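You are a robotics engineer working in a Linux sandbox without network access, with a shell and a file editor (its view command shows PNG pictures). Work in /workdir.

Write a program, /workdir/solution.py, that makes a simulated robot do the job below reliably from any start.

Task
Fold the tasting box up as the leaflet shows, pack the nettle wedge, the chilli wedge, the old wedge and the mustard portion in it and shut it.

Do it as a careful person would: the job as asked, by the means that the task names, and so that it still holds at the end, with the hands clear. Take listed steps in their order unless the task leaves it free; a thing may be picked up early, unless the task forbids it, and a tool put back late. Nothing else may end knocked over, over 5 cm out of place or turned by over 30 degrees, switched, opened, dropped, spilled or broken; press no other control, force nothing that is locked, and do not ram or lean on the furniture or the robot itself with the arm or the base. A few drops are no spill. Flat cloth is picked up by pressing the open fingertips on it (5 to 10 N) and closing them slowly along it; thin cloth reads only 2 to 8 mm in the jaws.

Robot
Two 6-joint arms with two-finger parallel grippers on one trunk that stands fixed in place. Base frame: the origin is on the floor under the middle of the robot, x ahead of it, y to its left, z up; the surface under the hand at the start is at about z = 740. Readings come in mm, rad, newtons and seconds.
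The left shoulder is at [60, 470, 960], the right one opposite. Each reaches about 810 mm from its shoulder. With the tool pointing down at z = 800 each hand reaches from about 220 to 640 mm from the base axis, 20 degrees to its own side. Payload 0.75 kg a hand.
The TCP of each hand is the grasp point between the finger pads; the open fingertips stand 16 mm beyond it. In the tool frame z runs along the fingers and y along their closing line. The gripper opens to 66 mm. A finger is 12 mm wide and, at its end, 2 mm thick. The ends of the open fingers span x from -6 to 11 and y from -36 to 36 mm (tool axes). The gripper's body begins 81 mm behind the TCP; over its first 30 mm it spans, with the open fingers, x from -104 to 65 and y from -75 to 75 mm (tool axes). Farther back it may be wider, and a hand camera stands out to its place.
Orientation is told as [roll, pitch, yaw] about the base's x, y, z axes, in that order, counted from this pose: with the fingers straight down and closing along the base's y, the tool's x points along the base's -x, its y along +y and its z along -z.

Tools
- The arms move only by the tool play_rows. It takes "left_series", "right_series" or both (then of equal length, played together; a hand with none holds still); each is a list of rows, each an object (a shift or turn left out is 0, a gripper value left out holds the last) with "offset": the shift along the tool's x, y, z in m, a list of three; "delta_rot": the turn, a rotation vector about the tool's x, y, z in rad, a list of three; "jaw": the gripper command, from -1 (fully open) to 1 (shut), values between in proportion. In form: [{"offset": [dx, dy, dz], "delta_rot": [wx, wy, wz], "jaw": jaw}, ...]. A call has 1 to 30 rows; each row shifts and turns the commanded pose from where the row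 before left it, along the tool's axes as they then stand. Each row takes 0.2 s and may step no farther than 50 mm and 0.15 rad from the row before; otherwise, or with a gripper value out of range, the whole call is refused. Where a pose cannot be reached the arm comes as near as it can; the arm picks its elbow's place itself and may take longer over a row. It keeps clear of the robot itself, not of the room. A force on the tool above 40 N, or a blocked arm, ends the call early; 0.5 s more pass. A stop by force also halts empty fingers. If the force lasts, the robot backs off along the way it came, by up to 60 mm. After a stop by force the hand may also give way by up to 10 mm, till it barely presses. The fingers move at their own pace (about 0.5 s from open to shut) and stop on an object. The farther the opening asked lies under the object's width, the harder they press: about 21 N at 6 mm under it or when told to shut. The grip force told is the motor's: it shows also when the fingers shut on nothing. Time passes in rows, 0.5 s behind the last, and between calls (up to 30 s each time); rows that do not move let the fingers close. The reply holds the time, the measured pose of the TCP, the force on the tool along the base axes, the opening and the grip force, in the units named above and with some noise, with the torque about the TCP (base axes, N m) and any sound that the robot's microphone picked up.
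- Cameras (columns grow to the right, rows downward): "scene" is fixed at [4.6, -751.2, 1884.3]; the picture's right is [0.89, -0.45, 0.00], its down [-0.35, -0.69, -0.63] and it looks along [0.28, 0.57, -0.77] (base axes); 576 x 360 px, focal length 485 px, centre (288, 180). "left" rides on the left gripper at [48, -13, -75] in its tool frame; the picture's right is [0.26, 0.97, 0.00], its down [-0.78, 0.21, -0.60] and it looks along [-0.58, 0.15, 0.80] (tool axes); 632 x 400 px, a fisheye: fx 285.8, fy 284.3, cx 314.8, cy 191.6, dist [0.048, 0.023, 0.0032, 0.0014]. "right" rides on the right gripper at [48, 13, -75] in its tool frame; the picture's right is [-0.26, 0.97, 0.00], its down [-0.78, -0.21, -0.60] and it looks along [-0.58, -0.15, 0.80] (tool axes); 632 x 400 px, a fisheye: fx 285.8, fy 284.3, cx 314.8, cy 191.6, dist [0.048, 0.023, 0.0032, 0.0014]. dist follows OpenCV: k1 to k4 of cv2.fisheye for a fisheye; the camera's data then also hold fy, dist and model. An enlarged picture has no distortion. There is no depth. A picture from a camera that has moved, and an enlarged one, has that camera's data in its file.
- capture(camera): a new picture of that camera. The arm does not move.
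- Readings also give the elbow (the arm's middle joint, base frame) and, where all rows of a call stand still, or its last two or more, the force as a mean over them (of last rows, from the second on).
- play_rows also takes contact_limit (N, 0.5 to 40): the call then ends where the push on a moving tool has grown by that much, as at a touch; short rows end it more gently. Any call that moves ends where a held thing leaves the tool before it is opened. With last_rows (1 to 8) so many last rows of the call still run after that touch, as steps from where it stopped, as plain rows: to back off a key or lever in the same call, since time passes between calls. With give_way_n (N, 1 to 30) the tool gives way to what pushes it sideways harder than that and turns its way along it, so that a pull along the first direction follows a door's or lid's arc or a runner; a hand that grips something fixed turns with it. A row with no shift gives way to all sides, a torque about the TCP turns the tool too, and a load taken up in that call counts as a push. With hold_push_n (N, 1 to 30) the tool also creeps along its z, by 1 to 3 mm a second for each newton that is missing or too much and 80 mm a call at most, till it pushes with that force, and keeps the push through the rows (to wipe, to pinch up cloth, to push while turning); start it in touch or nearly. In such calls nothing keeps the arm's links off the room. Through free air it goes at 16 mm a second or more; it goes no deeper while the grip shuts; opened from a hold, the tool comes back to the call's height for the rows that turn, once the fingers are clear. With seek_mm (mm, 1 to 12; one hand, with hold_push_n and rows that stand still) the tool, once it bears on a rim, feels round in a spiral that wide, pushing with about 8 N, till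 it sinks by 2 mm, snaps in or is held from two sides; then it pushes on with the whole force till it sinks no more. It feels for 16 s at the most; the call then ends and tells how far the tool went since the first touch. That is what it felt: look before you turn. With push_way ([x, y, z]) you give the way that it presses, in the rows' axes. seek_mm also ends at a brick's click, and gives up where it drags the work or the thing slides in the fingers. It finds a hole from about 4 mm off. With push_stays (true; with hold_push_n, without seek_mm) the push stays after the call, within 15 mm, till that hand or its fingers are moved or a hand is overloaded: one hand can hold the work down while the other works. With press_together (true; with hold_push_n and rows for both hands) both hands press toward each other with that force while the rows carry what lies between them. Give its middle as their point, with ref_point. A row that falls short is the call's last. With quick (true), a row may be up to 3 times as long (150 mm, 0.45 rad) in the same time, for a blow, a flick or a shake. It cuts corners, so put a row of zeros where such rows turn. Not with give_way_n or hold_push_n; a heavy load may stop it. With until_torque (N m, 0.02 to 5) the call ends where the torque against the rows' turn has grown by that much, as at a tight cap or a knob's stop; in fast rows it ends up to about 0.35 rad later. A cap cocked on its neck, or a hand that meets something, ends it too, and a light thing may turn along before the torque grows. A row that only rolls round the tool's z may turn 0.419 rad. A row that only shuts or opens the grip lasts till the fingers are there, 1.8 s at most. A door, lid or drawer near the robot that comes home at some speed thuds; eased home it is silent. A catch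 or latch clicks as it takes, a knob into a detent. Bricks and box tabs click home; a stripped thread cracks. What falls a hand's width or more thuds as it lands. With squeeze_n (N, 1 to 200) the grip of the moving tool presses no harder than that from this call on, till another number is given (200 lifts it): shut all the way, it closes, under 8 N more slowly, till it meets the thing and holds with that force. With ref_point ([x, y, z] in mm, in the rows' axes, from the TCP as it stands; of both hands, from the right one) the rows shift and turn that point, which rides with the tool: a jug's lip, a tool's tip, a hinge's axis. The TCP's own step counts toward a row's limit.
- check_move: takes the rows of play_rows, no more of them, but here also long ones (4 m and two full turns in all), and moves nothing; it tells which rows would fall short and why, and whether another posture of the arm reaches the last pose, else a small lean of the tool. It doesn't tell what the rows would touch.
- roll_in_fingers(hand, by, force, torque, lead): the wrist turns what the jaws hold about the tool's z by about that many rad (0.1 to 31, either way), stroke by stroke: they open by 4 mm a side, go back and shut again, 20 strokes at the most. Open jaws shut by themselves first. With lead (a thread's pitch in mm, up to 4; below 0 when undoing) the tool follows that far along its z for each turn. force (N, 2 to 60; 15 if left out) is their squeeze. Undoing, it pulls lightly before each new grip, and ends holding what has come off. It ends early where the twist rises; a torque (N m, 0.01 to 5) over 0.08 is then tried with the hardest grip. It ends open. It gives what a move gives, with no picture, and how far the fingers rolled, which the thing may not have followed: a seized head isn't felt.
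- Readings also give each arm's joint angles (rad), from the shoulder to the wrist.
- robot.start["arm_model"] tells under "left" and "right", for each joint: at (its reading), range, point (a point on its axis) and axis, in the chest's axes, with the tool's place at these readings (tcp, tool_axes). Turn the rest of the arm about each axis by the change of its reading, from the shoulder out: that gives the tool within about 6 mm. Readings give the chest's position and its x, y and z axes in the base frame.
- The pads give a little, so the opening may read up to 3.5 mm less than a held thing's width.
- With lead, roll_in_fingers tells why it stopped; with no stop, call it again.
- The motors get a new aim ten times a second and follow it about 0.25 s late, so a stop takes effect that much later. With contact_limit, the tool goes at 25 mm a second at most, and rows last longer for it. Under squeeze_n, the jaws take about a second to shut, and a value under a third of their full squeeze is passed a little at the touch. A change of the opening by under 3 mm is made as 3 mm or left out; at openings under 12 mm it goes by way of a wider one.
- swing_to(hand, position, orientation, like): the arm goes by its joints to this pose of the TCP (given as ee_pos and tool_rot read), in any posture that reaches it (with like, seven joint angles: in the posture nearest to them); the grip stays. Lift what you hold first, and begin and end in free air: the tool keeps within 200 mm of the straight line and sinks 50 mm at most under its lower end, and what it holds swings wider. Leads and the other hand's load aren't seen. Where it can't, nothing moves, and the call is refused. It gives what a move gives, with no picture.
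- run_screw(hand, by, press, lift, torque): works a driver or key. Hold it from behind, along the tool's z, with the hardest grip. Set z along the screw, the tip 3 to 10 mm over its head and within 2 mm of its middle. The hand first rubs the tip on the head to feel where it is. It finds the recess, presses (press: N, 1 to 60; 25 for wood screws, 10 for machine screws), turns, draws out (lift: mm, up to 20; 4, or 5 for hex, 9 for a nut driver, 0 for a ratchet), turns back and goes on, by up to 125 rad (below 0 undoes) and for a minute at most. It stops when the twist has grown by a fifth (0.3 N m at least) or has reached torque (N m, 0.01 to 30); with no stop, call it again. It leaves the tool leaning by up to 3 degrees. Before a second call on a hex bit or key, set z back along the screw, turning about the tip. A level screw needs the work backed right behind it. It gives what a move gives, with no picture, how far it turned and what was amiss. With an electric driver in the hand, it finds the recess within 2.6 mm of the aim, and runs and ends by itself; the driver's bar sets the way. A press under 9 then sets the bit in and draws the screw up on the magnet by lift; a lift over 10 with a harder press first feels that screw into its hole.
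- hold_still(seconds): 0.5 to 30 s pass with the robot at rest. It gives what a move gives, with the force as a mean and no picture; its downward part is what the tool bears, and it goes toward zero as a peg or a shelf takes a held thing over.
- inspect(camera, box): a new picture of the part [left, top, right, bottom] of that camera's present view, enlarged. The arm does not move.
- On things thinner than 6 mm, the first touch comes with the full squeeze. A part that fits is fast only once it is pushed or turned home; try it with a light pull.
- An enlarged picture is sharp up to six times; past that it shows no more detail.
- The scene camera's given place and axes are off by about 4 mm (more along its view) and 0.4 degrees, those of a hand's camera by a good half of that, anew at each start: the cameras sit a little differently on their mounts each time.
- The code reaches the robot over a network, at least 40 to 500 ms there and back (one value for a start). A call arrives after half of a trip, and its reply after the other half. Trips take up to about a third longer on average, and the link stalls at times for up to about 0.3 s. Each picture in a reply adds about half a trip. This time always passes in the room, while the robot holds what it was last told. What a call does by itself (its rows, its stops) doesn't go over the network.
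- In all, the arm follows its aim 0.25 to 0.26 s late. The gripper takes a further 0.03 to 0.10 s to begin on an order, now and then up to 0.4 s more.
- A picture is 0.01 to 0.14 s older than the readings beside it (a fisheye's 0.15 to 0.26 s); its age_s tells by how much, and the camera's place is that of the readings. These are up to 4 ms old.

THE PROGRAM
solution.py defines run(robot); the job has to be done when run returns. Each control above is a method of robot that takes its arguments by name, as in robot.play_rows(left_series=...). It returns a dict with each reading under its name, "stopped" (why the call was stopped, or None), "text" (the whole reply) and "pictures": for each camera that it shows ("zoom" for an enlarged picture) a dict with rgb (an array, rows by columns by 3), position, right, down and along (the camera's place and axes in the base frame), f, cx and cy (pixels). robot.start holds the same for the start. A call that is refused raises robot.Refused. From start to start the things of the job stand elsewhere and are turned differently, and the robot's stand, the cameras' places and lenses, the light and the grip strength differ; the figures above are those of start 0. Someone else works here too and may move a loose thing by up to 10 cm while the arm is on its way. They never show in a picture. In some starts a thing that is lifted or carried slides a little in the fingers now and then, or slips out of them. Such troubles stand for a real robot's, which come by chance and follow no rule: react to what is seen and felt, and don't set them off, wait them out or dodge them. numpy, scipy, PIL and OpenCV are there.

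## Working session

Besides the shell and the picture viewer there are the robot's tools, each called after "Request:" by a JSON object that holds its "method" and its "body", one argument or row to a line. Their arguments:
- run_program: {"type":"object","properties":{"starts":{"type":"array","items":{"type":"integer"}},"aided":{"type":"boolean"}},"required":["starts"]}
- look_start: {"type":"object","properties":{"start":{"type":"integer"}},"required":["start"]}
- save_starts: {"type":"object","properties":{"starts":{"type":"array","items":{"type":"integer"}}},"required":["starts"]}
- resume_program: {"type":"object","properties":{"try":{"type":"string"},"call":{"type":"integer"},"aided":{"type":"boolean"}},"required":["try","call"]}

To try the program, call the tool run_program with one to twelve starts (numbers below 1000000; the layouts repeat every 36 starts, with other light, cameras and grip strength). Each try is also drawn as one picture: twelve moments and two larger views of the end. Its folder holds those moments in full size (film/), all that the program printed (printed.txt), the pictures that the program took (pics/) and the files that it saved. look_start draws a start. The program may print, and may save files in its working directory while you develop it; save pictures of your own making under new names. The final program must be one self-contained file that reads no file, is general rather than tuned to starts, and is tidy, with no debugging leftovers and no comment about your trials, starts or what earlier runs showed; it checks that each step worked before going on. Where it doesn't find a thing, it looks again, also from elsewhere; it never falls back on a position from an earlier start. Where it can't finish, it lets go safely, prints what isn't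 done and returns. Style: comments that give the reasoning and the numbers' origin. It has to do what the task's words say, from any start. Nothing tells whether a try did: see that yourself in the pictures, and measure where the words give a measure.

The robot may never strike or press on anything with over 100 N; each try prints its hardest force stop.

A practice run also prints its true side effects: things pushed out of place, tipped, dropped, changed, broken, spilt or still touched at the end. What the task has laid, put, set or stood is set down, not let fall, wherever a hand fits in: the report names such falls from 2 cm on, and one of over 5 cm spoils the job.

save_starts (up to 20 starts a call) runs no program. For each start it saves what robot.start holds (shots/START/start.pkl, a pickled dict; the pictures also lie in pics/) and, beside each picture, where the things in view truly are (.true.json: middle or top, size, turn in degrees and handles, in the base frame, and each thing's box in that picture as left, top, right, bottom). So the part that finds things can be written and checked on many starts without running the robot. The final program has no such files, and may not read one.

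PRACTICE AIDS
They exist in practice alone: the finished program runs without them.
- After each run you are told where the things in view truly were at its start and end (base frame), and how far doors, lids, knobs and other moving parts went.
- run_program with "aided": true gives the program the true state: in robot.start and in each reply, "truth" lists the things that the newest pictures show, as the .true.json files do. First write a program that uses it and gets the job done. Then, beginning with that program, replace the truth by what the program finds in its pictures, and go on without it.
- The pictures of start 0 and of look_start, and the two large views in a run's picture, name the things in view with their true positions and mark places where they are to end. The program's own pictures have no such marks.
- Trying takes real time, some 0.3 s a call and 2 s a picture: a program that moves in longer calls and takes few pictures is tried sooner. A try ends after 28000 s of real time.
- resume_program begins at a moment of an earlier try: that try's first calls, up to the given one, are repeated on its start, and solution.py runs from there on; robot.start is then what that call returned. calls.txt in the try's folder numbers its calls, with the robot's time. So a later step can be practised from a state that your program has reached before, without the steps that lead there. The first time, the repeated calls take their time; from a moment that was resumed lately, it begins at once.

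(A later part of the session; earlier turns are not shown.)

```bash
cd /workdir; for s in 45 50; do echo == $s; sed -n '/CHECKPOINT ears/,$p' runs/086_start$s/log.txt | cut -c1-200 | head -75; done
```

```text
== 45
CHECKPOINT ears call 364
  edge: in(75.4,6.5) out(111.3,1.6) g7 F[-11.9  -2.2  -7.9] fFE=86 nBE=92 fBE=94
  top: in(35.3,60.0) out(66.9,72.3) g0 F[-0.6 -2.5 -5. ] fFE=86 nBE=92 fBE=94
SEE 383 [396.   64.4   2.5] n461 fS=91(90) fFE=93(86) fBE=97(94) nS=89(89) nFE=81(83) nBE=97(92) FW=-0(1) box [399.0, 61.0, 742.0] 3 t0 nS
  edge: in(75.6,5.7) out(111.5,0.6) g6 F[-10.8  -0.   -4.5] fFE=86 nBE=92 fBE=94
  top: in(30.1,60.3) out(61.8,72.3) g0 F[ 2.2 -2.3 -4.4] fFE=86 nBE=92 fBE=94 WT=10
SEE 404 [396.8  65.1   2.6] n472 fS=91(90) fFE=94(86) fBE=96(94) nS=89(89) nFE=81(83) nBE=96(92) FW=4(0) box [399.0, 62.0, 742.0] 3 t0 nS
  edge: in(74.2,5.8) out(110.0,0.7) g7 F[-9.5  0.9 -3.2] fFE=86 nBE=92 FW=-0 WT=7
  top: in(40.4,60.1) out(72.6,72.7) g1 F[-1.6  1.5 -3.7] fFE=86 nBE=92 FW=22 WT=35 IW=12
SEE 422 [396.7  64.7   2.6] n462 fS=90(90) fFE=93(86) fBE=96(94) nS=89(89) nFE=81(83) nBE=96(92) FW=11(5) box [399.0, 61.0, 742.0] 3 t0 nS
CHECKPOINT edge0 call 422
  up: in(-7.8,103.3) out(42.0,64.7) g0 F[-0.6  1.4  0.7] nS=86 nFE=88 fFE=89 nBE=92 FW=79 WT=28 IW=7
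  over: in(-51.7,44.8) out(3.4,34.4) g0 F[-0.6  0.3 -4.2] nFE=93 fFE=90 nBE=92 FW=90 WT=91 IW=12
  in 25: in(-49.0,33.7) out(3.0,29.4) g1 F[ 0.9  1.1 -4.8] nFE=92 fFE=90 nBE=92 FW=90 WT=98 IW=19
  in 35: in(-41.7,25.7) out(2.1,25.5) g3 F[-0.6  0.2 -5.4] nFE=91 fFE=90 nBE=92 FW=90 WT=98 IW=32
  in 42: in(-37.7,16.4) out(2.0,16.5) g3 F[-0.8 -0.  -4. ] nFE=90 fFE=90 nBE=92 FW=90 WT=98 IW=44
  in 47: in(-38.2,7.7) out(4.0,7.9) g0 F[-0.4 -0.1 -2.1] nFE=90 fFE=90 nBE=92 FW=88 WT=96 IW=47
  down: in(-39.1,5.2) out(3.1,5.4) g1 F[ 0.2 -0.5 -1.4] nFE=90 fFE=90 nBE=92 FW=88 WT=95 IW=44
  w38: in(-37.4,4.2) out(2.0,4.4) g10 F[1.  0.1 2.7] nFE=90 fFE=90 nBE=92 FW=88 WT=92 IW=50
   call 440 play_rows [] stopped in row 1 (left hand): the held thing left the tool; the commanded pose is now the measured one
  w34: in(-31.1,3.5) out(2.5,3.4) g3 F[ 0.3 -0.2  2.9] nFE=90 fFE=89 nBE=92 FW=87 WT=66 IW=83
   call 444 play_rows [] stopped in row 1 (left hand): the held thing left the tool; the commanded pose is now the measured one
  w30: in(-27.6,4.0) out(2.2,4.0) g6 F[ 0.3 -0.4  2.2] nFE=90 fFE=90 nBE=92 FW=88 WT=60 IW=94
   call 448 play_rows [] stopped in row 1 (left hand): the held thing left the tool; the commanded pose is now the measured one
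  w26: in(-23.2,3.4) out(0.5,3.5) g24 F[1.6 1.  4.2] nFE=90 fFE=90 nBE=92 FW=89 WT=40 IW=119
  w22: in(-23.1,3.3) out(0.9,3.4) g14 F[3.2 2.  5.7] nFE=90 fFE=90 nBE=92 FW=89 WT=40 IW=119
  w18: in(-22.2,3.3) out(0.5,3.2) g30 F[4.8 2.9 7.1] nFE=90 fFE=90 nBE=92 FW=90 WT=36 IW=124
  w14: in(-21.9,3.1) out(0.5,3.0) g28 F[6.5 3.9 8.8] nFE=90 fFE=90 nBE=92 FW=90 WT=34 IW=126
  w10: in(-21.6,3.1) out(0.8,2.8) g28 F[ 8.   4.7 10.1] nFE=90 fFE=90 nBE=92 FW=90 WT=33 IW=128
  pull 0: in(-21.3,3.1) out(0.8,3.1) g27 F[2.4 1.5 4.3] nFE=90 fFE=90 nBE=92 FW=90 WT=33 IW=127
  pull 6: in(-21.4,3.1) out(0.7,3.1) g28 F[8.7 1.7 6.4] nFE=90 fFE=90 nBE=92 FW=90 WT=33 IW=127
  pull 12: in(-21.4,3.3) out(0.7,3.4) g28 F[14.4  1.4  7.7] nFE=90 fFE=90 nBE=92 FW=90 WT=33 IW=127
  pull 17: in(-21.2,3.4) out(0.9,3.5) g28 F[19.3  1.4  9. ] nFE=90 fFE=90 nBE=92 FW=90 WT=33 IW=127
  pinch: in(-18.6,3.3) out(3.2,3.3) g26 F[4.3 2.3 5.7] nFE=90 fFE=90 nBE=92 FW=90 WT=33 IW=128
  home 10: in(-18.6,3.3) out(3.2,3.3) g26 F[4.3 2.3 5.7] nFE=90 fFE=90 nBE=92 FW=90 WT=33 IW=128
SEE 466 [396.5  65.6   2.6] n481 fS=90(90) fFE=97(87) fBE=98(94) nS=91(90) nFE=81(87) nBE=97(92) FW=49(52) WT=54(44) IW=55(75) box [399.0, 63.0, 742.0] 2 t0 nS
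CHECKPOINT edge1 call 466
  over: in(-49.3,40.8) out(5.5,31.0) g1 F[-0.   1.4 -0.2] nFE=89 fFE=89 nBE=92 fBE=94 FW=81 WT=44 IW=75
  in 25: in(-43.5,30.8) out(8.2,27.3) g1 F[-1.6  0.5 -4.1] nFE=89 fFE=89 nBE=92 fBE=94 FW=77 WT=44 IW=75
  in 35: in(-40.2,24.4) out(7.5,24.4) g8 F[-2.3 -0.1 -5.3] nFE=89 fFE=89 nBE=92 fBE=94 FW=80 WT=44 IW=81
  in 42: in(-38.7,17.2) out(4.5,17.2) g6 F[-0.8  1.  -4.2] nFE=89 fFE=89 nBE=92 fBE=94 FW=82 WT=39 IW=91
  in 47: in(-38.5,10.3) out(3.4,10.2) g1 F[-0.2  0.9 -3.9] nFE=89 fFE=89 nBE=92 fBE=94 FW=83 WT=42 IW=90
   call 482 play_rows [] stopped in row 1 (left hand): the held thing left the tool; the commanded pose is now the measured one
  down: in(-38.7,5.4) out(3.2,5.2) g1 F[ 0.5  0.3 -1. ] nFE=89 fFE=89 nBE=92 fBE=94 FW=82 WT=46 IW=84
  w38: in(-36.8,4.7) out(2.6,4.7) g5 F[ 0.5 -0.1  1.7] nFE=89 fFE=89 nBE=92 fBE=94 FW=83 WT=32 IW=100
  w34: in(-35.8,4.6) out(2.0,4.4) g20 F[2.2 1.  3.3] nFE=89 fFE=89 nBE=92 fBE=94 FW=83 WT=22 IW=110
  w30: in(-35.4,4.6) out(1.7,4.4) g32 F[3.8 1.8 4.6] nFE=89 fFE=89 nBE=92 fBE=94 FW=84 WT=19 IW=113
  w26: in(-35.4,4.8) out(1.7,4.5) g32 F[5.4 2.7 5.8] nFE=89 fFE=89 nBE=92 fBE=94 FW=84 WT=18 IW=113
  w22: in(-35.1,4.8) out(2.0,4.4) g32 F[6.7 3.2 6.8] nFE=89 fFE=89 nBE=92 fBE=94 FW=83 WT=18 IW=113
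  w18: in(-34.7,4.9) out(2.4,4.4) g32 F[7.8 3.5 7.5] nFE=89 fFE=89 nBE=92 fBE=94 FW=83 WT=18 IW=113
  w14: in(-34.4,5.0) out(2.7,4.5) g32 F[8.8 3.6 8. ] nFE=89 fFE=89 nBE=92 fBE=94 FW=83 WT=18 IW=113
  w10: in(-33.2,5.0) out(3.9,4.4) g32 F[8.8 2.9 7.7] nFE=89 fFE=89 nBE=92 fBE=94 FW=83 WT=18 IW=113
  pull 0: in(-32.0,3.5) out(4.2,4.0) g28 F[-2.9 -3.6 -2. ] nFE=89 fFE=89 nBE=92 fBE=94 FW=84 WT=13 IW=119
  pull 6: in(-31.9,3.5) out(4.3,4.0) g28 F[ 3.4 -3.5  0.2] nFE=89 fFE=89 nBE=92 fBE=94 FW=84 WT=13 IW=119
  pull 12: in(-31.7,3.2) out(4.1,3.7) g28 F[ 9.7 -3.3  2.5] nFE=89 fFE=89 nBE=92 fBE=94 FW=85 WT=13 IW=120
  pull 17: in(-31.6,3.1) out(4.2,3.6) g28 F[14.8 -3.1  4.3] nFE=89 fFE=89 nBE=92 fBE=94 FW=85 WT=13 IW=120
  pinch: in(-27.7,3.6) out(8.5,3.5) g28 F[ 3.7 -0.4  3.5] nFE=89 fFE=89 nBE=92 fBE=94 FW=84 WT=14 IW=119
  home 10: in(-27.7,3.6) out(8.5,3.5) g28 F[ 3.7 -0.4  3.5] nFE=89 fFE=89 nBE=92 fBE=94 FW=84 WT=14 IW=119
SEE 506 [390.3  71.5   2.5] n472 fS=91(90) fFE=97(87) fBE=98(94) nS=91(90) nFE=82(87) nBE=95(92) FW=50(52) WT=51(30) IW=60(76) box [393.0, 68.0, 742.0] 2 t0 nS
CHECKPOINT edge2 call 506
  over: in(-49.8,40.8) out(5.3,30.9) g1 F[-0.1  1.  -0.4] nFE=89 fFE=89 nBE=92 fBE=94 FW=82 WT=33 IW=76
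  in 25: in(-42.4,29.6) out(7.4,26.4) g1 F[-1.1  1.2 -2.5] nFE=89 fFE=89 nBE=92 fBE=94 FW=79 WT=38 IW=79
  in 35: in(-40.5,22.4) out(6.2,22.8) g6 F[-0.6  1.3 -2.1] nFE=89 fFE=89 nBE=92 fBE=94 FW=81 WT=35 IW=87
  in 42: in(-38.5,14.7) out(4.4,14.9) g5 F[ 0.6  2.2 -0.6] nFE=89 fFE=89 nBE=92 fBE=94 FW=83 WT=40 IW=90
   call 518 play_rows [] stopped in row 2 (left hand): the held thing left the tool; the commanded pose is now the measured one
   call 521 play_rows [] stopped in row 1 (left hand): the held thing left the tool; the commanded pose is now the measured one
  in 47: in(-34.6,5.4) out(9.2,6.1) g6 F[-1.9  0.5 -0.6] nFE=89 fFE=89 nBE=92 fBE=94 FW=76 WT=27 IW=88
  down: in(-34.6,3.7) out(8.9,4.1) g5 F[-2.  -0.1 -1. ] nFE=89 fFE=89 nBE=92 fBE=94 FW=76 WT=28 IW=88
  w38: in(-32.2,3.4) out(8.8,3.8) g20 F[-3.2 -1.2 -0.8] nFE=89 fFE=89 nBE=92 fBE=94 FW=76 WT=10 IW=106
  w34: in(-31.6,3.3) out(9.0,3.6) g32 F[-1.9 -0.5  0.4] nFE=89 fFE=89 nBE=92 fBE=94 FW=75 WT=8 IW=110
  w30: in(-31.3,3.3) out(9.3,3.4) g32 F[-0.3  0.4  1.7] nFE=89 fFE=89 nBE=92 fBE=94 FW=75 WT=8 IW=110
  w26: in(-30.4,3.3) out(9.9,3.2) g31 F[0.9 1.3 3. ] nFE=89 fFE=88 nBE=92 fBE=94 FW=74 WT=8 IW=111
  w22: in(-30.1,3.3) out(10.2,3.0) g32 F[2.3 2.1 4.3] nFE=88 fFE=88 nBE=92 fBE=94 FW=73 WT=8 IW=111
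  w18: in(-29.7,3.2) out(10.6,2.7) g31 F[3.6 2.5 5.4] nFE=88 fFE=88 nBE=92 fBE=94 FW=72 WT=8 IW=111
  w14: in(-29.6,3.2) out(10.7,2.7) g31 F[5.  3.2 6.6] nFE=88 fFE=88 nBE=92 fBE=94 FW=72 WT=8 IW=111
== 50
CHECKPOINT ears call 335
  edge: in(74.7,5.1) out(110.5,0.0) g7 F[-10.4  -0.9  -4.1] nBE=92
  top: in(33.9,57.3) out(65.6,69.4) g0 F[ 0.5 -1.9 -1.5] nBE=92
SEE 351 [403.2  60.5   1.2] n490 fS=91(90) fFE=86(85) fBE=97(94) nS=90(90) nFE=81(82) nBE=96(92) FW=1(1) box [402.0, 58.0, 742.0] 1 t0 nS
  edge: in(74.3,5.9) out(110.1,0.9) g7 F[-10.7  -1.5  -5.7] nBE=92
  top: in(44.0,60.6) out(76.4,73.3) g2 F[-3.8  0.9 -5.2] nBE=92 FW=27 WT=22 IW=14
SEE 371 [402.7  59.8   1.2] n473 fS=91(90) fFE=85(85) fBE=96(94) nS=88(89) nFE=81(82) nBE=95(92) FW=10(7) box [402.0, 58.0, 742.0] 1 t0 nS
CHECKPOINT edge0 call 371
  up: in(-7.8,103.8) out(41.8,65.1) g0 F[-1.8 -0.2 -0.9] fS=87 nFE=89 fFE=89 nBE=92 FW=85 WT=16 IW=7
  over: in(-51.0,44.0) out(4.0,34.0) g0 F[-1.9 -1.4 -5.1] nFE=94 fFE=90 nBE=92 FW=90 WT=90 IW=13
  in 25: in(-47.2,34.9) out(3.1,30.9) g0 F[-1.4 -1.3 -8.1] nFE=93 fFE=90 nBE=92 FW=90 WT=98 IW=18
  in 35: in(-43.7,27.4) out(2.2,27.2) g0 F[-1.6 -1.5 -8.1] nFE=92 fFE=90 nBE=92 FW=90 WT=98 IW=27
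   call 386 play_rows [] stopped in row 2 (left hand): the held thing left the tool; the commanded pose is now the measured one
  in 42: in(-39.6,16.7) out(1.7,16.6) g3 F[ 0.4  0.8 -3.3] nFE=90 fFE=90 nBE=92 FW=90 WT=98 IW=41
  in 47: in(-38.9,7.7) out(2.1,7.8) g2 F[ 0.  -0.5 -2.2] nFE=90 fFE=90 nBE=92 FW=90 WT=98 IW=44
  down: in(-39.5,4.0) out(2.1,3.9) g3 F[1.5 0.5 1. ] nFE=90 fFE=90 nBE=92 FW=90 WT=97 IW=44
   call 392 play_rows [] stopped in row 1 (left hand): the held thing left the tool; the commanded pose is now the measured one
  w38: in(-35.6,2.6) out(1.8,2.7) g6 F[ 0.5 -0.   2.5] nFE=90 fFE=90 nBE=92 FW=88 WT=96 IW=48
  w34: in(-35.0,2.5) out(1.7,2.5) g16 F[2.1 0.9 3.9] nFE=90 fFE=90 nBE=92 FW=88 WT=94 IW=51
  w30: in(-32.6,2.5) out(1.7,2.5) g24 F[2.9 1.4 4.5] nFE=90 fFE=90 nBE=92 FW=88 WT=83 IW=65
  w26: in(-29.9,2.7) out(1.7,2.7) g28 F[3.2 1.5 4.6] nFE=90 fFE=90 nBE=92 FW=87 WT=71 IW=81
  w22: in(-25.6,2.4) out(1.7,2.4) g18 F[3.4 1.7 5. ] nFE=90 fFE=90 nBE=92 FW=88 WT=59 IW=98
  w18: in(-22.6,2.3) out(1.4,2.2) g28 F[3.9 2.  5.6] nFE=90 fFE=90 nBE=92 FW=89 WT=45 IW=114
  w14: in(-22.2,2.3) out(1.6,2.1) g27 F[5.4 2.9 6.9] nFE=90 fFE=90 nBE=92 FW=89 WT=43 IW=117
  w10: in(-21.9,2.3) out(1.6,2.1) g26 F[7.  3.8 8.2] nFE=90 fFE=90 nBE=92 FW=89 WT=41 IW=119
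  pull 0: in(-22.0,2.3) out(1.5,2.4) g26 F[1.3 0.4 2.3] nFE=90 fFE=90 nBE=92 FW=89 WT=40 IW=119
  pull 6: in(-21.8,2.3) out(1.7,2.4) g26 F[7.  0.2 3.9] nFE=90 fFE=90 nBE=92 FW=89 WT=40 IW=119
  pull 12: in(-21.7,2.4) out(1.8,2.5) g26 F[12.8  0.   5.4] nFE=90 fFE=90 nBE=92 FW=89 WT=40 IW=119
  pull 17: in(-21.4,2.4) out(2.1,2.5) g26 F[17.5 -0.2  6.7] nFE=90 fFE=90 nBE=92 FW=89 WT=40 IW=120
  pinch: in(-21.0,2.5) out(1.7,2.3) g30 F[5.4 2.6 5.6] nFE=90 fFE=90 nBE=92 FW=90 WT=37 IW=123
  home 10: in(-21.0,2.5) out(1.7,2.3) g30 F[5.4 2.6 5.6] nFE=90 fFE=90 nBE=92 FW=90 WT=37 IW=123
SEE 413 [402.9  60.1   0.8] n493 fS=90(89) fFE=85(87) fBE=97(94) nS=90(90) nFE=81(87) nBE=95(92) FW=51(52) WT=47(46) IW=61(72) box [403.0, 58.0, 742.0] 1 t0 nS
CHECKPOINT edge1 call 413
  over: in(-48.6,37.2) out(6.1,27.5) g1 F[0.  0.4 2.4] nFE=89 fFE=89 nBE=92 FW=79 IW=72
  in 25: in(-42.8,25.9) out(7.4,22.9) g1 F[0.2 1.2 1.3] nFE=89 fFE=89 nBE=92 FW=78 IW=72
  in 35: in(-40.7,18.5) out(6.5,18.9) g6 F[0.7 1.6 2.2] nFE=89 fFE=89 nBE=92 FW=80 IW=77
  in 42: in(-40.5,12.9) out(4.3,13.2) g5 F[1.9 2.4 1.5] nFE=89 fFE=89 nBE=92 FW=82 IW=79
   call 428 play_rows [] stopped in row 2 (left hand): the held thing left the tool; the commanded pose is now the measured one
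  in 47: in(-39.6,4.5) out(2.0,4.6) g1 F[3.2 2.9 4. ] nFE=89 fFE=89 nBE=92 FW=83 WT=50 IW=82
  down: in(-39.6,3.0) out(2.0,3.0) g0 F[2.5 1.7 2.9] nFE=89 fFE=89 nBE=92 FW=83 WT=50 IW=82
  w38: in(-38.3,2.4) out(1.4,2.4) g12 F[1.5 0.5 2.6] nFE=89 fFE=89 nBE=92 FW=83 IW=88
  w34: in(-36.6,2.5) out(0.9,2.4) g18 F[2.6 1.1 3.4] nFE=89 fFE=89 nBE=92 FW=84 WT=32 IW=102
  w30: in(-36.3,2.5) out(0.7,2.3) g29 F[4.3 2.1 4.8] nFE=89 fFE=89 nBE=92 FW=84 WT=29 IW=105
  w26: in(-36.2,2.5) out(0.8,2.2) g29 F[6.  3.1 6.2] nFE=89 fFE=89 nBE=92 FW=84 WT=27 IW=107
  w22: in(-36.1,2.6) out(0.9,2.2) g28 F[7.6 4.  7.4] nFE=89 fFE=89 nBE=92 FW=84 WT=26 IW=108
  w18: in(-35.8,2.7) out(0.9,2.2) g28 F[9.1 4.8 8.6] nFE=89 fFE=89 nBE=92 FW=84 WT=25 IW=109
  w14: in(-34.7,2.5) out(2.0,2.0) g28 F[9.2 4.2 8.6] nFE=89 fFE=89 nBE=92 FW=84 WT=24 IW=110
  w10: in(-33.9,2.4) out(2.8,1.9) g28 F[9.9 4.2 9.1] nFE=89 fFE=89 nBE=92 FW=84 WT=24 IW=110
  pull 0: in(-34.1,2.5) out(2.6,2.6) g28 F[-1.4 -2.3 -1.4] nFE=89 fFE=89 nBE=92 FW=84 WT=25 IW=109
  pull 6: in(-33.8,2.4) out(2.9,2.6) g29 F[ 4.4 -2.5  0.2] nFE=89 fFE=89 nBE=92 FW=84 WT=26 IW=108
  pull 12: in(-33.6,2.4) out(3.1,2.7) g29 F[10.2 -2.7  1.8] nFE=89 fFE=89 nBE=92 FW=84 WT=26 IW=108
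  pull 17: in(-33.3,2.2) out(3.4,2.5) g28 F[15.1 -2.7  3.5] nFE=89 fFE=89 nBE=92 FW=84 WT=26 IW=108
  pinch: in(-31.7,2.4) out(5.0,2.1) g28 F[6.8 2.1 5.4] nFE=89 fFE=89 nBE=92 FW=84 WT=25 IW=110
  home 10: in(-31.7,2.4) out(5.0,2.1) g28 F[6.8 2.1 5.4] nFE=89 fFE=89 nBE=92 FW=84 WT=25 IW=110
SEE 451 [399.7  62.6   0.4] n469 fS=91(89) fFE=85(87) fBE=97(94) nS=90(90) nFE=82(87) nBE=95(92) FW=51(52) WT=41(41) IW=76(72) box [399.0, 60.0, 742.0] 0 t0 nS
CHECKPOINT edge2 call 451
  over: in(-48.6,38.0) out(6.1,28.2) g0 F[-0.1  0.6  1.8] nFE=89 fFE=89 nBE=92 FW=80 IW=72
  in 25: in(-42.9,26.2) out(7.2,23.1) g1 F[0.2 1.2 1.1] nFE=89 fFE=89 nBE=92 FW=78 IW=72
  in 35: in(-41.2,20.0) out(7.1,20.2) g4 F[-0.3  0.7  0.1] nFE=89 fFE=89 nBE=92 FW=80
  in 42: in(-40.0,12.9) out(5.4,13.3) g6 F[1.  1.7 0.8] nFE=89 fFE=89 nBE=92 FW=81 WT=45 IW=80
  in 47: in(-38.9,6.0) out(3.8,6.3) g4 F[1.3 1.6 1.1] nFE=89 fFE=89 nBE=92 FW=82 WT=46 IW=83
   call 467 play_rows [] stopped in row 1 (left hand): the held thing left the tool; the commanded pose is now the measured one
  down: in(-39.3,3.6) out(1.9,3.5) g1 F[2.7 2.3 2.8] nFE=89 fFE=89 nBE=92 FW=83 WT=49 IW=83
  w38: in(-37.8,2.8) out(1.4,2.6) g6 F[2.1 1.5 3.6] nFE=89 fFE=89 nBE=92 FW=83 IW=94
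  w34: in(-36.4,2.8) out(1.1,2.6) g20 F[3.3 2.3 4.6] nFE=89 fFE=89 nBE=92 FW=84 WT=30 IW=104
  w30: in(-35.9,2.4) out(0.8,2.0) g29 F[5.4 3.9 7. ] nFE=89 fFE=89 nBE=92 FW=84 WT=26 IW=108
  w26: in(-35.7,2.4) out(1.0,2.0) g29 F[6.9 4.7 8.2] nFE=89 fFE=89 nBE=92 FW=84 WT=24 IW=109
  w22: in(-34.8,2.4) out(1.9,2.0) g29 F[7.5 4.7 8.6] nFE=89 fFE=89 nBE=92 FW=84 WT=24 IW=110
  w18: in(-34.4,2.6) out(2.3,2.2) g28 F[8.4 5.  9. ] nFE=89 fFE=89 nBE=92 FW=84 WT=23 IW=110
  w14: in(-33.4,2.5) out(3.3,2.0) g28 F[9.1 5.  9.5] nFE=89 fFE=89 nBE=92 FW=84 WT=23 IW=111
  w10: in(-31.9,2.6) out(4.8,2.1) g29 F[8.6 3.8 8.6] nFE=89 fFE=89 nBE=92 FW=84 WT=22 IW=111
  pull 0: in(-32.1,2.5) out(4.6,2.6) g29 F[-2.  -2.  -1.1] nFE=89 fFE=89 nBE=92 FW=84 WT=24 IW=110
  pull 6: in(-32.1,2.4) out(4.6,2.7) g29 F[ 3.9 -2.1  0.6] nFE=89 fFE=89 nBE=92 FW=84 WT=24 IW=109
  pull 12: in(-31.9,2.5) out(4.8,2.8) g29 F[ 9.7 -2.2  2.1] nFE=89 fFE=89 nBE=92 FW=84 WT=25 IW=109
  pull 17: in(-31.7,2.5) out(5.0,2.8) g29 F[14.5 -2.4  3.5] nFE=89 fFE=89 nBE=92 FW=84 WT=25 IW=109
```

```bash
cd /workdir; for s in 41 43 44 46 47 49 51 52 48; do echo == $s; sed -n '/CHECKPOINT edge0/,/CHECKPOINT front/p' runs/086_start$s/log.txt | grep -v "^   call\|  up:\|pull [61]" | sed -e 's/[nf][FB]E=[0-9]* //g' -e 's/F\[[^]]*\]//' | cut -c1-100 | head -19; done
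```

```text
== 41
CHECKPOINT edge0 call 368
  over: in(-49.9,42.4) out(5.1,32.3) g0  FW=90 WT=93 IW=12
  in 25: in(-45.9,32.8) out(3.9,29.4) g0  FW=90 WT=98 IW=20
  in 35: in(-42.9,26.3) out(1.5,25.9) g1  FW=90 WT=98 IW=29
  in 42: in(-39.7,17.2) out(1.9,17.2) g1  FW=90 WT=98 IW=40
  in 47: in(-40.0,14.1) out(1.9,14.0) g1  FW=90 WT=98 IW=42
  down: in(-40.0,10.2) out(2.1,10.1) g2  FW=90 WT=98 IW=43
  down: in(-39.6,8.9) out(2.0,8.7) g1  FW=90 WT=98 IW=43
  down: in(-39.3,6.8) out(2.6,6.6) g1  FW=90 WT=98 IW=44
  w38: in(-36.8,6.5) out(2.3,6.3) g3  FW=89 WT=97 IW=47
  w34: in(-30.8,6.2) out(2.3,6.2) g3  FW=89 WT=97 IW=56
  w30: in(-28.0,6.5) out(2.4,6.5) g3  FW=89 WT=97 IW=59
  w26: in(-22.8,9.7) out(3.4,9.7) g2  FW=89 WT=90 IW=70
  w22: in(-20.6,9.4) out(2.9,9.4) g6  FW=89 WT=90 IW=72
  w18: in(-17.8,9.7) out(2.9,9.7) g12  FW=89 WT=84 IW=81
  w14: in(-13.9,9.8) out(2.9,9.8) g15  FW=89 WT=76 IW=94
  w10: in(-6.5,10.1) out(3.4,10.1) g2  FW=90 WT=80 IW=100
  pull 0: in(-5.2,9.9) out(3.1,9.9) g30  FW=90 WT=81 IW=100
  pinch: in(-5.3,9.9) out(3.0,9.9) g30  FW=90 WT=81 IW=100
== 43
CHECKPOINT edge0 call 378
  over: in(-52.0,43.3) out(3.1,33.1) g0  FW=90 WT=92 IW=12
  in 25: in(-48.3,33.4) out(3.6,29.1) g0  FW=90 WT=98 IW=18
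  in 35: in(-41.8,25.5) out(2.0,25.4) g5  FW=90 WT=98 IW=32
  in 42: in(-40.6,16.5) out(1.4,16.5) g2  FW=90 WT=97 IW=42
  in 47: in(-40.8,12.4) out(1.4,12.1) g2  FW=90 WT=98 IW=42
  down: in(-39.7,7.1) out(2.1,7.0) g1  FW=90 WT=98 IW=44
  w38: in(-37.7,6.6) out(1.5,6.4) g4  FW=89 WT=97 IW=47
  w34: in(-32.5,8.4) out(2.0,8.2) g3  FW=89 WT=96 IW=54
  w30: in(-28.1,7.4) out(1.4,7.3) g3  FW=89 WT=97 IW=60
  w26: in(-25.3,9.6) out(0.7,9.4) g2  FW=89 WT=91 IW=70
  w22: in(-22.3,9.6) out(0.6,9.4) g5  FW=89 WT=88 IW=76
  w18: in(-19.3,9.9) out(0.5,9.8) g10  FW=89 WT=81 IW=86
  w14: in(-14.9,10.2) out(0.3,10.0) g6  FW=89 WT=73 IW=100
  w10: in(-10.6,10.4) out(0.0,10.2) g1  FW=90 WT=80 IW=99
  pull 0: in(-9.1,9.9) out(-0.7,9.9) g25  FW=90 WT=82 IW=99
  pinch: in(-9.1,9.9) out(-0.7,9.9) g25  FW=90 WT=82 IW=99
  home 10: in(-9.1,9.9) out(-0.7,9.9) g25  FW=90 WT=82 IW=99
  top 0: in(-3.9,57.1) out(-3.9,57.2) g0  FW=90 WT=82 IW=98
== 44
CHECKPOINT edge0 call 367
  over: in(-50.0,44.4) out(5.1,34.0) g0  FW=90 WT=91 IW=13
  in 25: in(-47.2,34.1) out(2.9,30.2) g0  FW=90 WT=98 IW=19
  in 35: in(-44.7,26.8) out(1.6,26.3) g0  FW=90 WT=98 IW=28
  in 42: in(-40.6,17.0) out(0.4,16.6) g1  FW=90 WT=98 IW=41
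  in 47: in(-40.5,9.6) out(0.6,9.2) g2  FW=90 WT=98 IW=44
  down: in(-40.5,6.0) out(0.6,5.7) g2  FW=90 WT=98 IW=44
  w38: in(-36.9,6.9) out(1.2,6.4) g1  FW=88 WT=96 IW=50
  w34: in(-33.1,6.8) out(0.6,6.3) g3  FW=89 WT=96 IW=55
  w30: in(-31.4,6.6) out(0.1,6.2) g1  FW=89 WT=96 IW=61
  w26: in(-28.2,8.0) out(-2.0,7.5) g1  FW=89 WT=87 IW=74
  w22: in(-24.6,8.2) out(-2.5,7.7) g2  FW=89 WT=85 IW=80
  w18: in(-22.0,8.3) out(-2.6,7.9) g7  FW=89 WT=80 IW=88
  w14: in(-16.6,8.4) out(-3.0,8.2) g7  FW=90 WT=71 IW=103
  w10: in(-14.9,8.4) out(-4.5,8.1) g4  FW=90 WT=70 IW=109
  pull 0: in(-13.1,8.2) out(-4.9,8.1) g31  FW=90 WT=71 IW=110
  pinch: in(-13.1,8.2) out(-4.9,8.1) g32  FW=90 WT=71 IW=109
  home 30: in(-13.5,7.1) out(-5.2,6.8) g32  FW=90 WT=76 IW=104
  top 0: in(-4.3,57.0) out(-4.2,56.9) g0  FW=90 WT=78 IW=101
== 46
CHECKPOINT edge0 call 362
  over: in(-51.0,44.7) out(4.2,34.1) g0  FW=90 WT=91 IW=13
  in 25: in(-47.0,33.9) out(5.1,29.6) g0  FW=90 WT=98 IW=20
  in 35: in(-44.0,26.4) out(1.8,25.9) g0  FW=90 WT=98 IW=30
  in 42: in(-41.7,21.9) out(0.5,21.4) g2  FW=90 WT=98 IW=37
  in 47: in(-40.2,11.0) out(2.0,10.7) g2  FW=90 WT=97 IW=45
  down: in(-39.6,7.9) out(2.4,7.7) g1  FW=90 WT=97 IW=45
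  w38: in(-36.3,7.2) out(1.1,7.0) g3  FW=90 WT=97 IW=49
  w34: in(-31.2,8.2) out(1.1,7.9) g3  FW=89 WT=96 IW=57
  w30: in(-27.9,9.7) out(1.0,9.4) g2  FW=89 WT=96 IW=60
  w26: in(-24.6,9.5) out(1.0,9.3) g5  FW=89 WT=96 IW=64
  w22: in(-22.7,9.8) out(0.9,9.5) g12  FW=89 WT=91 IW=71
  w18: in(-18.5,10.3) out(1.1,10.1) g7  FW=89 WT=81 IW=87
  w14: in(-10.6,10.6) out(3.3,10.4) g0  FW=90 WT=69 IW=109
  w10: in(-9.2,10.9) out(1.1,10.8) g2  FW=90 WT=69 IW=109
  pull 0: in(-7.3,11.1) out(1.1,11.0) g25  FW=90 WT=70 IW=110
  pinch: in(-7.3,11.0) out(1.1,11.0) g26  FW=90 WT=71 IW=109
  home 30: in(-7.0,9.7) out(1.4,9.6) g26  FW=90 WT=77 IW=104
  top 0: in(-5.1,56.6) out(-5.1,56.6) g0  FW=90 WT=80 IW=99
== 47
CHECKPOINT edge0 call 394
  over: in(-50.5,43.7) out(4.8,33.5) g0  FW=90 WT=91 IW=13
  in 25: in(-47.4,34.1) out(4.6,30.0) g0  FW=90 WT=98 IW=19
  in 35: in(-43.7,27.6) out(2.7,27.1) g0  FW=90 WT=98 IW=28
  in 42: in(-39.3,19.8) out(1.4,19.6) g2  FW=90 WT=98 IW=39
  in 47: in(-39.4,13.8) out(1.3,13.5) g1  FW=90 WT=98 IW=44
  down: in(-38.2,8.4) out(2.5,8.2) g1  FW=90 WT=98 IW=46
  down: in(-38.6,7.3) out(2.1,7.1) g1  FW=90 WT=97 IW=45
  w38: in(-36.9,7.3) out(2.0,7.1) g4  FW=89 WT=97 IW=47
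  w34: in(-30.7,9.4) out(2.4,9.5) g3  FW=89 WT=96 IW=56
  w30: in(-26.0,9.0) out(2.1,9.0) g3  FW=89 WT=97 IW=60
  w26: in(-23.2,10.3) out(2.0,10.2) g5  FW=89 WT=97 IW=63
  w22: in(-21.0,10.3) out(2.0,10.1) g10  FW=89 WT=91 IW=71
  w18: in(-17.9,10.7) out(1.9,10.5) g12  FW=89 WT=82 IW=84
  w14: in(-13.5,11.0) out(2.0,10.9) g10  FW=89 WT=74 IW=98
  w10: in(-8.4,10.6) out(2.0,10.6) g3  FW=90 WT=70 IW=109
  pull 0: in(-6.6,10.3) out(1.7,10.3) g24  FW=90 WT=70 IW=110
  pinch: in(-6.6,10.3) out(1.7,10.3) g24  FW=90 WT=71 IW=110
  home 30: in(-6.7,9.2) out(1.6,9.1) g24  FW=90 WT=75 IW=105
== 49
CHECKPOINT edge0 call 367
  over: in(-50.5,44.8) out(4.8,34.6) g0  FW=90 WT=92 IW=12
  in 25: in(-46.5,34.3) out(3.6,30.2) g0  FW=90 WT=98 IW=20
  in 35: in(-43.0,28.1) out(3.4,27.5) g0  FW=90 WT=98 IW=29
  in 42: in(-39.5,18.9) out(1.8,19.0) g0  FW=90 WT=98 IW=40
  in 47: in(-39.9,11.0) out(1.4,11.1) g1  FW=90 WT=98 IW=44
  down: in(-40.4,9.5) out(1.2,9.5) g2  FW=90 WT=97 IW=43
  down: in(-40.1,7.9) out(1.5,7.8) g1  FW=90 WT=98 IW=44
  w38: in(-35.4,5.8) out(1.3,5.9) g4  FW=88 WT=97 IW=50
  w34: in(-31.0,6.4) out(1.9,6.4) g4  FW=89 WT=97 IW=56
  w30: in(-29.1,8.6) out(1.4,8.5) g2  FW=89 WT=95 IW=61
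  w26: in(-23.1,9.3) out(1.5,9.3) g11  FW=89 WT=93 IW=68
  w22: in(-21.7,9.0) out(1.5,9.0) g10  FW=89 WT=89 IW=74
  w18: in(-17.6,9.5) out(1.6,9.5) g9  FW=89 WT=80 IW=88
  w14: in(-12.2,9.3) out(2.9,9.3) g0  FW=90 WT=70 IW=106
  w10: in(-6.9,10.8) out(1.5,10.8) g26  FW=90 WT=71 IW=109
  pull 0: in(-6.9,10.8) out(1.5,10.8) g26  FW=90 WT=71 IW=109
  pinch: in(-6.9,10.8) out(1.5,10.8) g26  FW=90 WT=71 IW=109
  home 30: in(-6.5,10.3) out(1.9,10.3) g26  FW=90 WT=76 IW=104
== 51
CHECKPOINT edge0 call 394
  over: in(-51.4,43.8) out(3.6,33.7) g0  FW=90 WT=92 IW=12
  in 25: in(-48.0,33.9) out(2.0,29.8) g1  FW=90 WT=98 IW=18
  in 35: in(-44.2,27.1) out(1.2,26.8) g0  FW=90 WT=98 IW=28
  in 42: in(-40.2,19.9) out(1.2,19.8) g2  FW=90 WT=98 IW=38
  in 47: in(-40.1,12.7) out(1.3,12.6) g2  FW=90 WT=98 IW=43
  down: in(-40.0,8.6) out(1.2,8.5) g2  FW=90 WT=98 IW=44
  down: in(-39.8,7.1) out(1.4,7.0) g1  FW=90 WT=98 IW=44
  w38: in(-36.9,8.4) out(1.5,8.4) g2  FW=88 WT=96 IW=49
  w34: in(-31.6,9.7) out(1.2,9.7) g2  FW=89 WT=97 IW=56
  w30: in(-27.9,8.5) out(0.7,8.5) g2  FW=89 WT=97 IW=60
  w26: in(-23.9,9.8) out(0.7,9.6) g3  FW=89 WT=91 IW=70
  w22: in(-22.5,9.8) out(0.7,9.6) g6  FW=89 WT=90 IW=73
  w18: in(-19.6,10.1) out(0.4,9.9) g12  FW=89 WT=82 IW=84
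  w14: in(-15.1,10.2) out(0.3,10.1) g10  FW=89 WT=74 IW=98
  w10: in(-9.4,10.5) out(0.9,10.5) g2  FW=90 WT=69 IW=109
  pull 0: in(-8.1,10.4) out(0.2,10.4) g23  FW=90 WT=70 IW=110
  pinch: in(-8.1,10.3) out(0.2,10.3) g22  FW=90 WT=70 IW=110
  home 30: in(-7.8,9.1) out(0.6,9.1) g23  FW=90 WT=80 IW=100
== 52
CHECKPOINT edge0 call 395
  over: in(-50.8,43.9) out(4.2,33.6) g0  FW=90 WT=91 IW=13
  in 25: in(-47.2,32.3) out(2.9,28.6) g0  FW=90 WT=98 IW=20
  in 35: in(-43.5,26.1) out(1.4,25.6) g0  FW=90 WT=98 IW=30
  in 42: in(-41.2,21.0) out(1.2,20.8) g2  FW=90 WT=98 IW=37
  in 47: in(-41.4,10.4) out(1.2,10.3) g2  FW=90 WT=98 IW=42
  down: in(-41.6,7.6) out(1.0,7.5) g2  FW=90 WT=98 IW=42
  w38: in(-35.9,5.9) out(1.2,6.0) g4  FW=89 WT=97 IW=50
  w34: in(-32.6,6.0) out(0.9,6.1) g4  FW=89 WT=97 IW=55
  w30: in(-28.9,6.8) out(0.6,6.8) g3  FW=89 WT=96 IW=60
  w26: in(-24.8,10.3) out(-0.1,10.3) g2  FW=89 WT=92 IW=70
  w22: in(-23.9,10.2) out(-0.4,10.1) g8  FW=89 WT=92 IW=70
  w18: in(-20.6,10.6) out(-0.3,10.5) g12  FW=89 WT=84 IW=82
  w14: in(-17.1,10.7) out(-0.5,10.5) g12  FW=89 WT=76 IW=94
  w10: in(-11.4,10.7) out(-1.1,10.6) g2  FW=90 WT=80 IW=99
  pull 0: in(-9.8,10.3) out(-1.5,10.2) g28  FW=90 WT=81 IW=99
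  pinch: in(-9.7,10.2) out(-1.4,10.2) g27  FW=90 WT=81 IW=99
  home 10: in(-9.7,10.2) out(-1.4,10.2) g27  FW=90 WT=81 IW=99
  top 0: in(-4.8,56.8) out(-4.7,56.9) g0  FW=90 WT=81 IW=98
== 48
CHECKPOINT edge0 call 387
  over: in(-52.0,44.1) out(2.5,34.1) g0  FW=90 WT=92 IW=13
  in 25: in(-47.9,33.6) out(2.9,29.4) g1  nS=90 FW=90 WT=98 IW=20
  in 35: in(-45.1,26.9) out(0.3,26.4) g1  nS=90 FW=90 WT=98 IW=29
  in 42: in(-41.3,18.0) out(-0.4,17.8) g1  nS=90 FW=90 WT=98 IW=41
  in 47: in(-41.5,12.2) out(-0.4,11.8) g2  nS=90 FW=90 WT=98 IW=44
  down: in(-40.9,7.5) out(0.0,7.1) g2  nS=90 FW=90 WT=98 IW=45
  w38: in(-34.6,8.4) out(3.9,8.6) g2  nS=90 FW=88 WT=96 IW=49
  w34: in(-30.7,8.0) out(3.8,8.0) g1  nS=90 FW=89 WT=96 IW=54
  w30: in(-25.6,8.9) out(3.9,9.0) g3  nS=90 FW=89 WT=97 IW=60
  w26: in(-22.0,8.8) out(3.7,8.7) g7  nS=90 FW=89 WT=96 IW=64
  w22: in(-21.1,8.9) out(3.5,8.7) g12  nS=90 FW=89 WT=94 IW=68
  w18: in(-16.9,9.2) out(3.3,8.9) g12  nS=90 FW=89 WT=82 IW=84
  w14: in(-13.2,9.1) out(3.5,8.9) g12  nS=90 FW=89 WT=76 IW=95
  w10: in(-7.8,9.1) out(3.4,9.0) g6  nS=90 FW=90 WT=70 IW=107
  pull 0: in(-5.3,8.8) out(3.1,8.7) g22  nS=90 FW=90 WT=71 IW=109
  pinch: in(-5.3,8.8) out(3.1,8.8) g22  nS=90 FW=90 WT=71 IW=109
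  home 30: in(-5.4,6.9) out(3.0,6.9) g22  nS=90 FW=90 WT=81 IW=100
  top 0: in(-6.2,57.7) out(-6.2,57.8) g0  nS=90 FW=90 WT=81 IW=98
```

```bash
cd /workdir; sed -n '1,/CHECKPOINT prepare/p' runs/086_start48/log.txt | cut -c1-200 | tail -25; sed -n '/CHECKPOINT front/,$p' runs/086_start48/log.txt | cut -c1-220 | head -60; ls runs/086_start48 | head -50
```

```text
cal 20 [31. 21. 37. 29. 15. 18. 27. 22. 15. 12. 17. 22. 24. 31. 26. 20. 26. 12. 18. 23.] [array([-0.6, -0. , -0.3,  3.5,  1.9,  0.1, -0.3, -3.4,  0.4,  0.5,  0.2, -0.2, -1.4, -0.8,  0.1, -0. ,  0.2,  
   look nettle wedge [618.5 382.5] [(0.66, 'net', [618.0, 384.0, 144.0])]
   look chilli wedge [484.  387.5] [(0.76, 'chi', [482.0, 388.0, 13.0])]
   look old wedge [ 628.5 -410. ] [(0.66, 'old', [628.0, -412.0, 127.0])]
   look mustard portion [ 456.5 -403.5] [(0.84, 'mus', [456.0, -402.0, 0.0])]
SEE 109 [409.3  54.2   1.2] n347  box [412.0, 53.0, 742.0] 1 t0 
SEE 118 [403.9  55.4   0.2] n381  box [407.0, 54.0, 742.0] 0 t0 
CHECKPOINT prepare call 118
CHECKPOINT front call 446
SEE 455 [388.7  29.7   0.5] n477 fS=91(90) fBE=96(94) nS=90(90) nBE=94(92) FW=91(90) box [391.0, 28.0, 742.0] 0 t0 nS
SEE 459 [388.1  29.9   0.5] n465 fS=91(90) fBE=95(94) nS=91(90) nBE=96(92) FW=92(90) box [391.0, 28.0, 742.0] 0 t0 nS
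   look nettle wedge [618. 384.] [(0.67, 'net', [618.0, 384.0, 144.0])]
   look nettle wedge [617.5 383.5] [(0.65, 'net', [618.0, 384.0, 144.0])]
   grip 35.9 g5.1 tip [620.  380.2 742.5] true [631.0, 373.0, 752.0] y144.0 t0
   call 481 play_rows [] stopped in row 6 (left hand): the held thing left the tool; the commanded pose is now the measured one
   lost stopped in row 6 (left hand): the held thing left the tool; the commanded pose is now the measured one 0.0
   put tip [417.3  68.7 836.8] true [446.0, 62.0, 756.0] y48.0 t90
SEE 488 [389.4  29.9   0.3] n473 fS=91(90) fBE=95(94) nS=90(90) nBE=96(92) FW=91(90) box [392.0, 28.0, 741.0] 0 t0 nS
   look nettle wedge [418.2  67.5] []
   look nettle wedge [499.1 123.9] []
   look nettle wedge [ 259.6 -141.1] [(0.48, 'net', [256.0, -144.0, 74.0])]
   look nettle wedge [ 255.6 -143.6] [(0.41, 'net', [259.0, -141.0, 72.0])]
   grip 0.0 g17.4 tip [ 251.8 -152.7  746.9] true [446.0, 62.0, 756.0] y48.0 t90
   put tip [ 252.7 -150.8  836.6] true [446.0, 62.0, 756.0] y48.0 t90
SEE 532 [388.7  29.8   0.4] n479 fS=91(90) fBE=96(94) nS=90(90) nBE=96(92) FW=91(90) box [392.0, 28.0, 741.0] 0 t0 nS
   look nettle wedge [ 255.6 -143.6] [(0.51, 'net', [254.0, -144.0, 74.0]), (0.37, 'net', [266.0, -107.0, 252.0])]
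   look nettle wedge [ 254.1 -144.1] [(0.42, 'net', [259.0, -137.0, 72.0])]
   put tip [ 250.3 -152.5  839.1] true [446.0, 62.0, 756.0] y48.0 t90
SEE 547 [389.5  30.4   0.4] n445 fS=92(90) fBE=96(94) nS=90(90) nBE=96(92) FW=92(90) box [392.0, 28.0, 741.0] 0 t0 nS
   look nettle wedge [ 254.1 -144.1] [(0.47, 'net', [255.0, -142.0, 75.0]), (0.38, 'net', [266.0, -108.0, 253.0])]
   look nettle wedge [ 255.1 -142.1] [(0.41, 'net', [258.0, -141.0, 72.0])]
   grip 0.0 g17.1 tip [ 252.9 -152.2  747.2] true [446.0, 62.0, 756.0] y48.0 t90
   put tip [ 254.3 -150.7  837.9] true [446.0, 62.0, 756.0] y48.0 t90
SEE 566 [388.8  30.    0.5] n472 fS=91(90) fBE=96(94) nS=91(90) nBE=96(92) FW=92(90) box [392.0, 28.0, 741.0] 0 t0 nS
   look nettle wedge [ 255.1 -142.1] [(0.49, 'net', [255.0, -143.0, 75.0])]
   look nettle wedge [ 254.6 -142.6] [(0.42, 'net', [259.0, -138.0, 72.0])]
   grip 0.0 g14.5 tip [ 252.2 -153.8  747.7] true [446.0, 62.0, 756.0] y48.0 t90
   put tip [ 253.6 -150.2  836.8] true [446.0, 62.0, 756.0] y48.0 t90
SEE 587 [389.2  29.7   0.4] n482 fS=91(90) fBE=97(94) nS=90(90) nBE=96(92) FW=90(90) box [392.0, 28.0, 741.0] 0 t0 nS
   look nettle wedge [ 254.6 -142.6] [(0.48, 'net', [256.0, -141.0, 74.0]), (0.37, 'net', [266.0, -106.0, 253.0])]
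   look nettle wedge [ 255.6 -140.6] [(0.4, 'net', [259.0, -137.0, 73.0])]
   grip 0.0 g3.0 tip [ 252.7 -150.8  748.1] true [446.0, 62.0, 756.0] y48.0 t90
   put tip [ 253.  -147.7  837.6] true [446.0, 62.0, 756.0] y48.0 t90
SEE 603 [389.1  29.7   0.3] n479 fS=91(90) fBE=96(94) nS=90(90) nBE=96(92) FW=91(90) box [392.0, 28.0, 741.0] 0 t0 nS
   look nettle wedge [ 255.6 -140.6] [(0.47, 'net', [256.0, -141.0, 75.0]), (0.36, 'net', [266.0, -104.0, 253.0])]
   look nettle wedge [ 255.6 -140.6] [(0.4, 'net', [259.0, -140.0, 72.0])]
   grip 0.0 g2.2 tip [ 252.  -149.9  747.3] true [446.0, 62.0, 756.0] y48.0 t90
   put tip [ 253.6 -149.4  836.8] true [446.0, 62.0, 756.0] y48.0 t90
SEE 622 [388.9  30.    0.3] n479 fS=91(90) fBE=96(94) nS=90(90) nBE=95(92) FW=92(90) box [392.0, 28.0, 741.0] 0 t0 nS
   look nettle wedge [ 255.6 -140.6] [(0.5, 'net', [255.0, -141.0, 75.0])]
   look nettle wedge [ 255.1 -140.6] [(0.41, 'net', [259.0, -138.0, 73.0])]
   grip 0.0 g17.2 tip [ 251.5 -150.6  748.1] true [446.0, 62.0, 756.0] y48.0 t90
   put tip [ 252.2 -149.7  838.7] true [446.0, 62.0, 756.0] y48.0 t90
Traceback (most recent call last):
  File "solution.py", line 1987, in run
    steps[0][1]()
    ~~~~~~~~~~~^^
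  File "solution.py", line 1941, in pack
    self.packer.pack(name)
    ~~~~~~~~~~~~~~~~^^^^^^
  File "solution.py", line 1800, in pack
    raise Trouble(f"the {name} would not go into the box")
<run_path>.Trouble: the nettle wedge would not go into the box

Not done: pack the portions, fold the wings and the flap in, shut the lid (the nettle wedge would not go into the box).
END None 646 box [392.0, 28.0, 741.0] 0 t0 nS=90? fS=90? nFE=90? fFE=90? nBE=92 fBE=94 FW=90 WT=90 IW=90
calls.txt
ck_ears.pkl
ck_edge0.pkl
ck_front.pkl
ck_prepare.pkl
ck_sides.pkl
film
film.png
log.txt
pics
printed.txt
see_0109.pkl
see_0118.pkl
see_0143.pkl
see_0168.pkl
see_0207.pkl
see_0230.pkl
see_0261.pkl
see_0283.pkl
see_0313.pkl
see_0334.pkl
see_0350.pkl
see_0368.pkl
see_0387.pkl
see_0446.pkl
see_0455.pkl
see_0459.pkl
see_0488.pkl
see_0532.pkl
see_0547.pkl
see_0566.pkl
see_0587.pkl
see_0603.pkl
see_0622.pkl
solution.py
```

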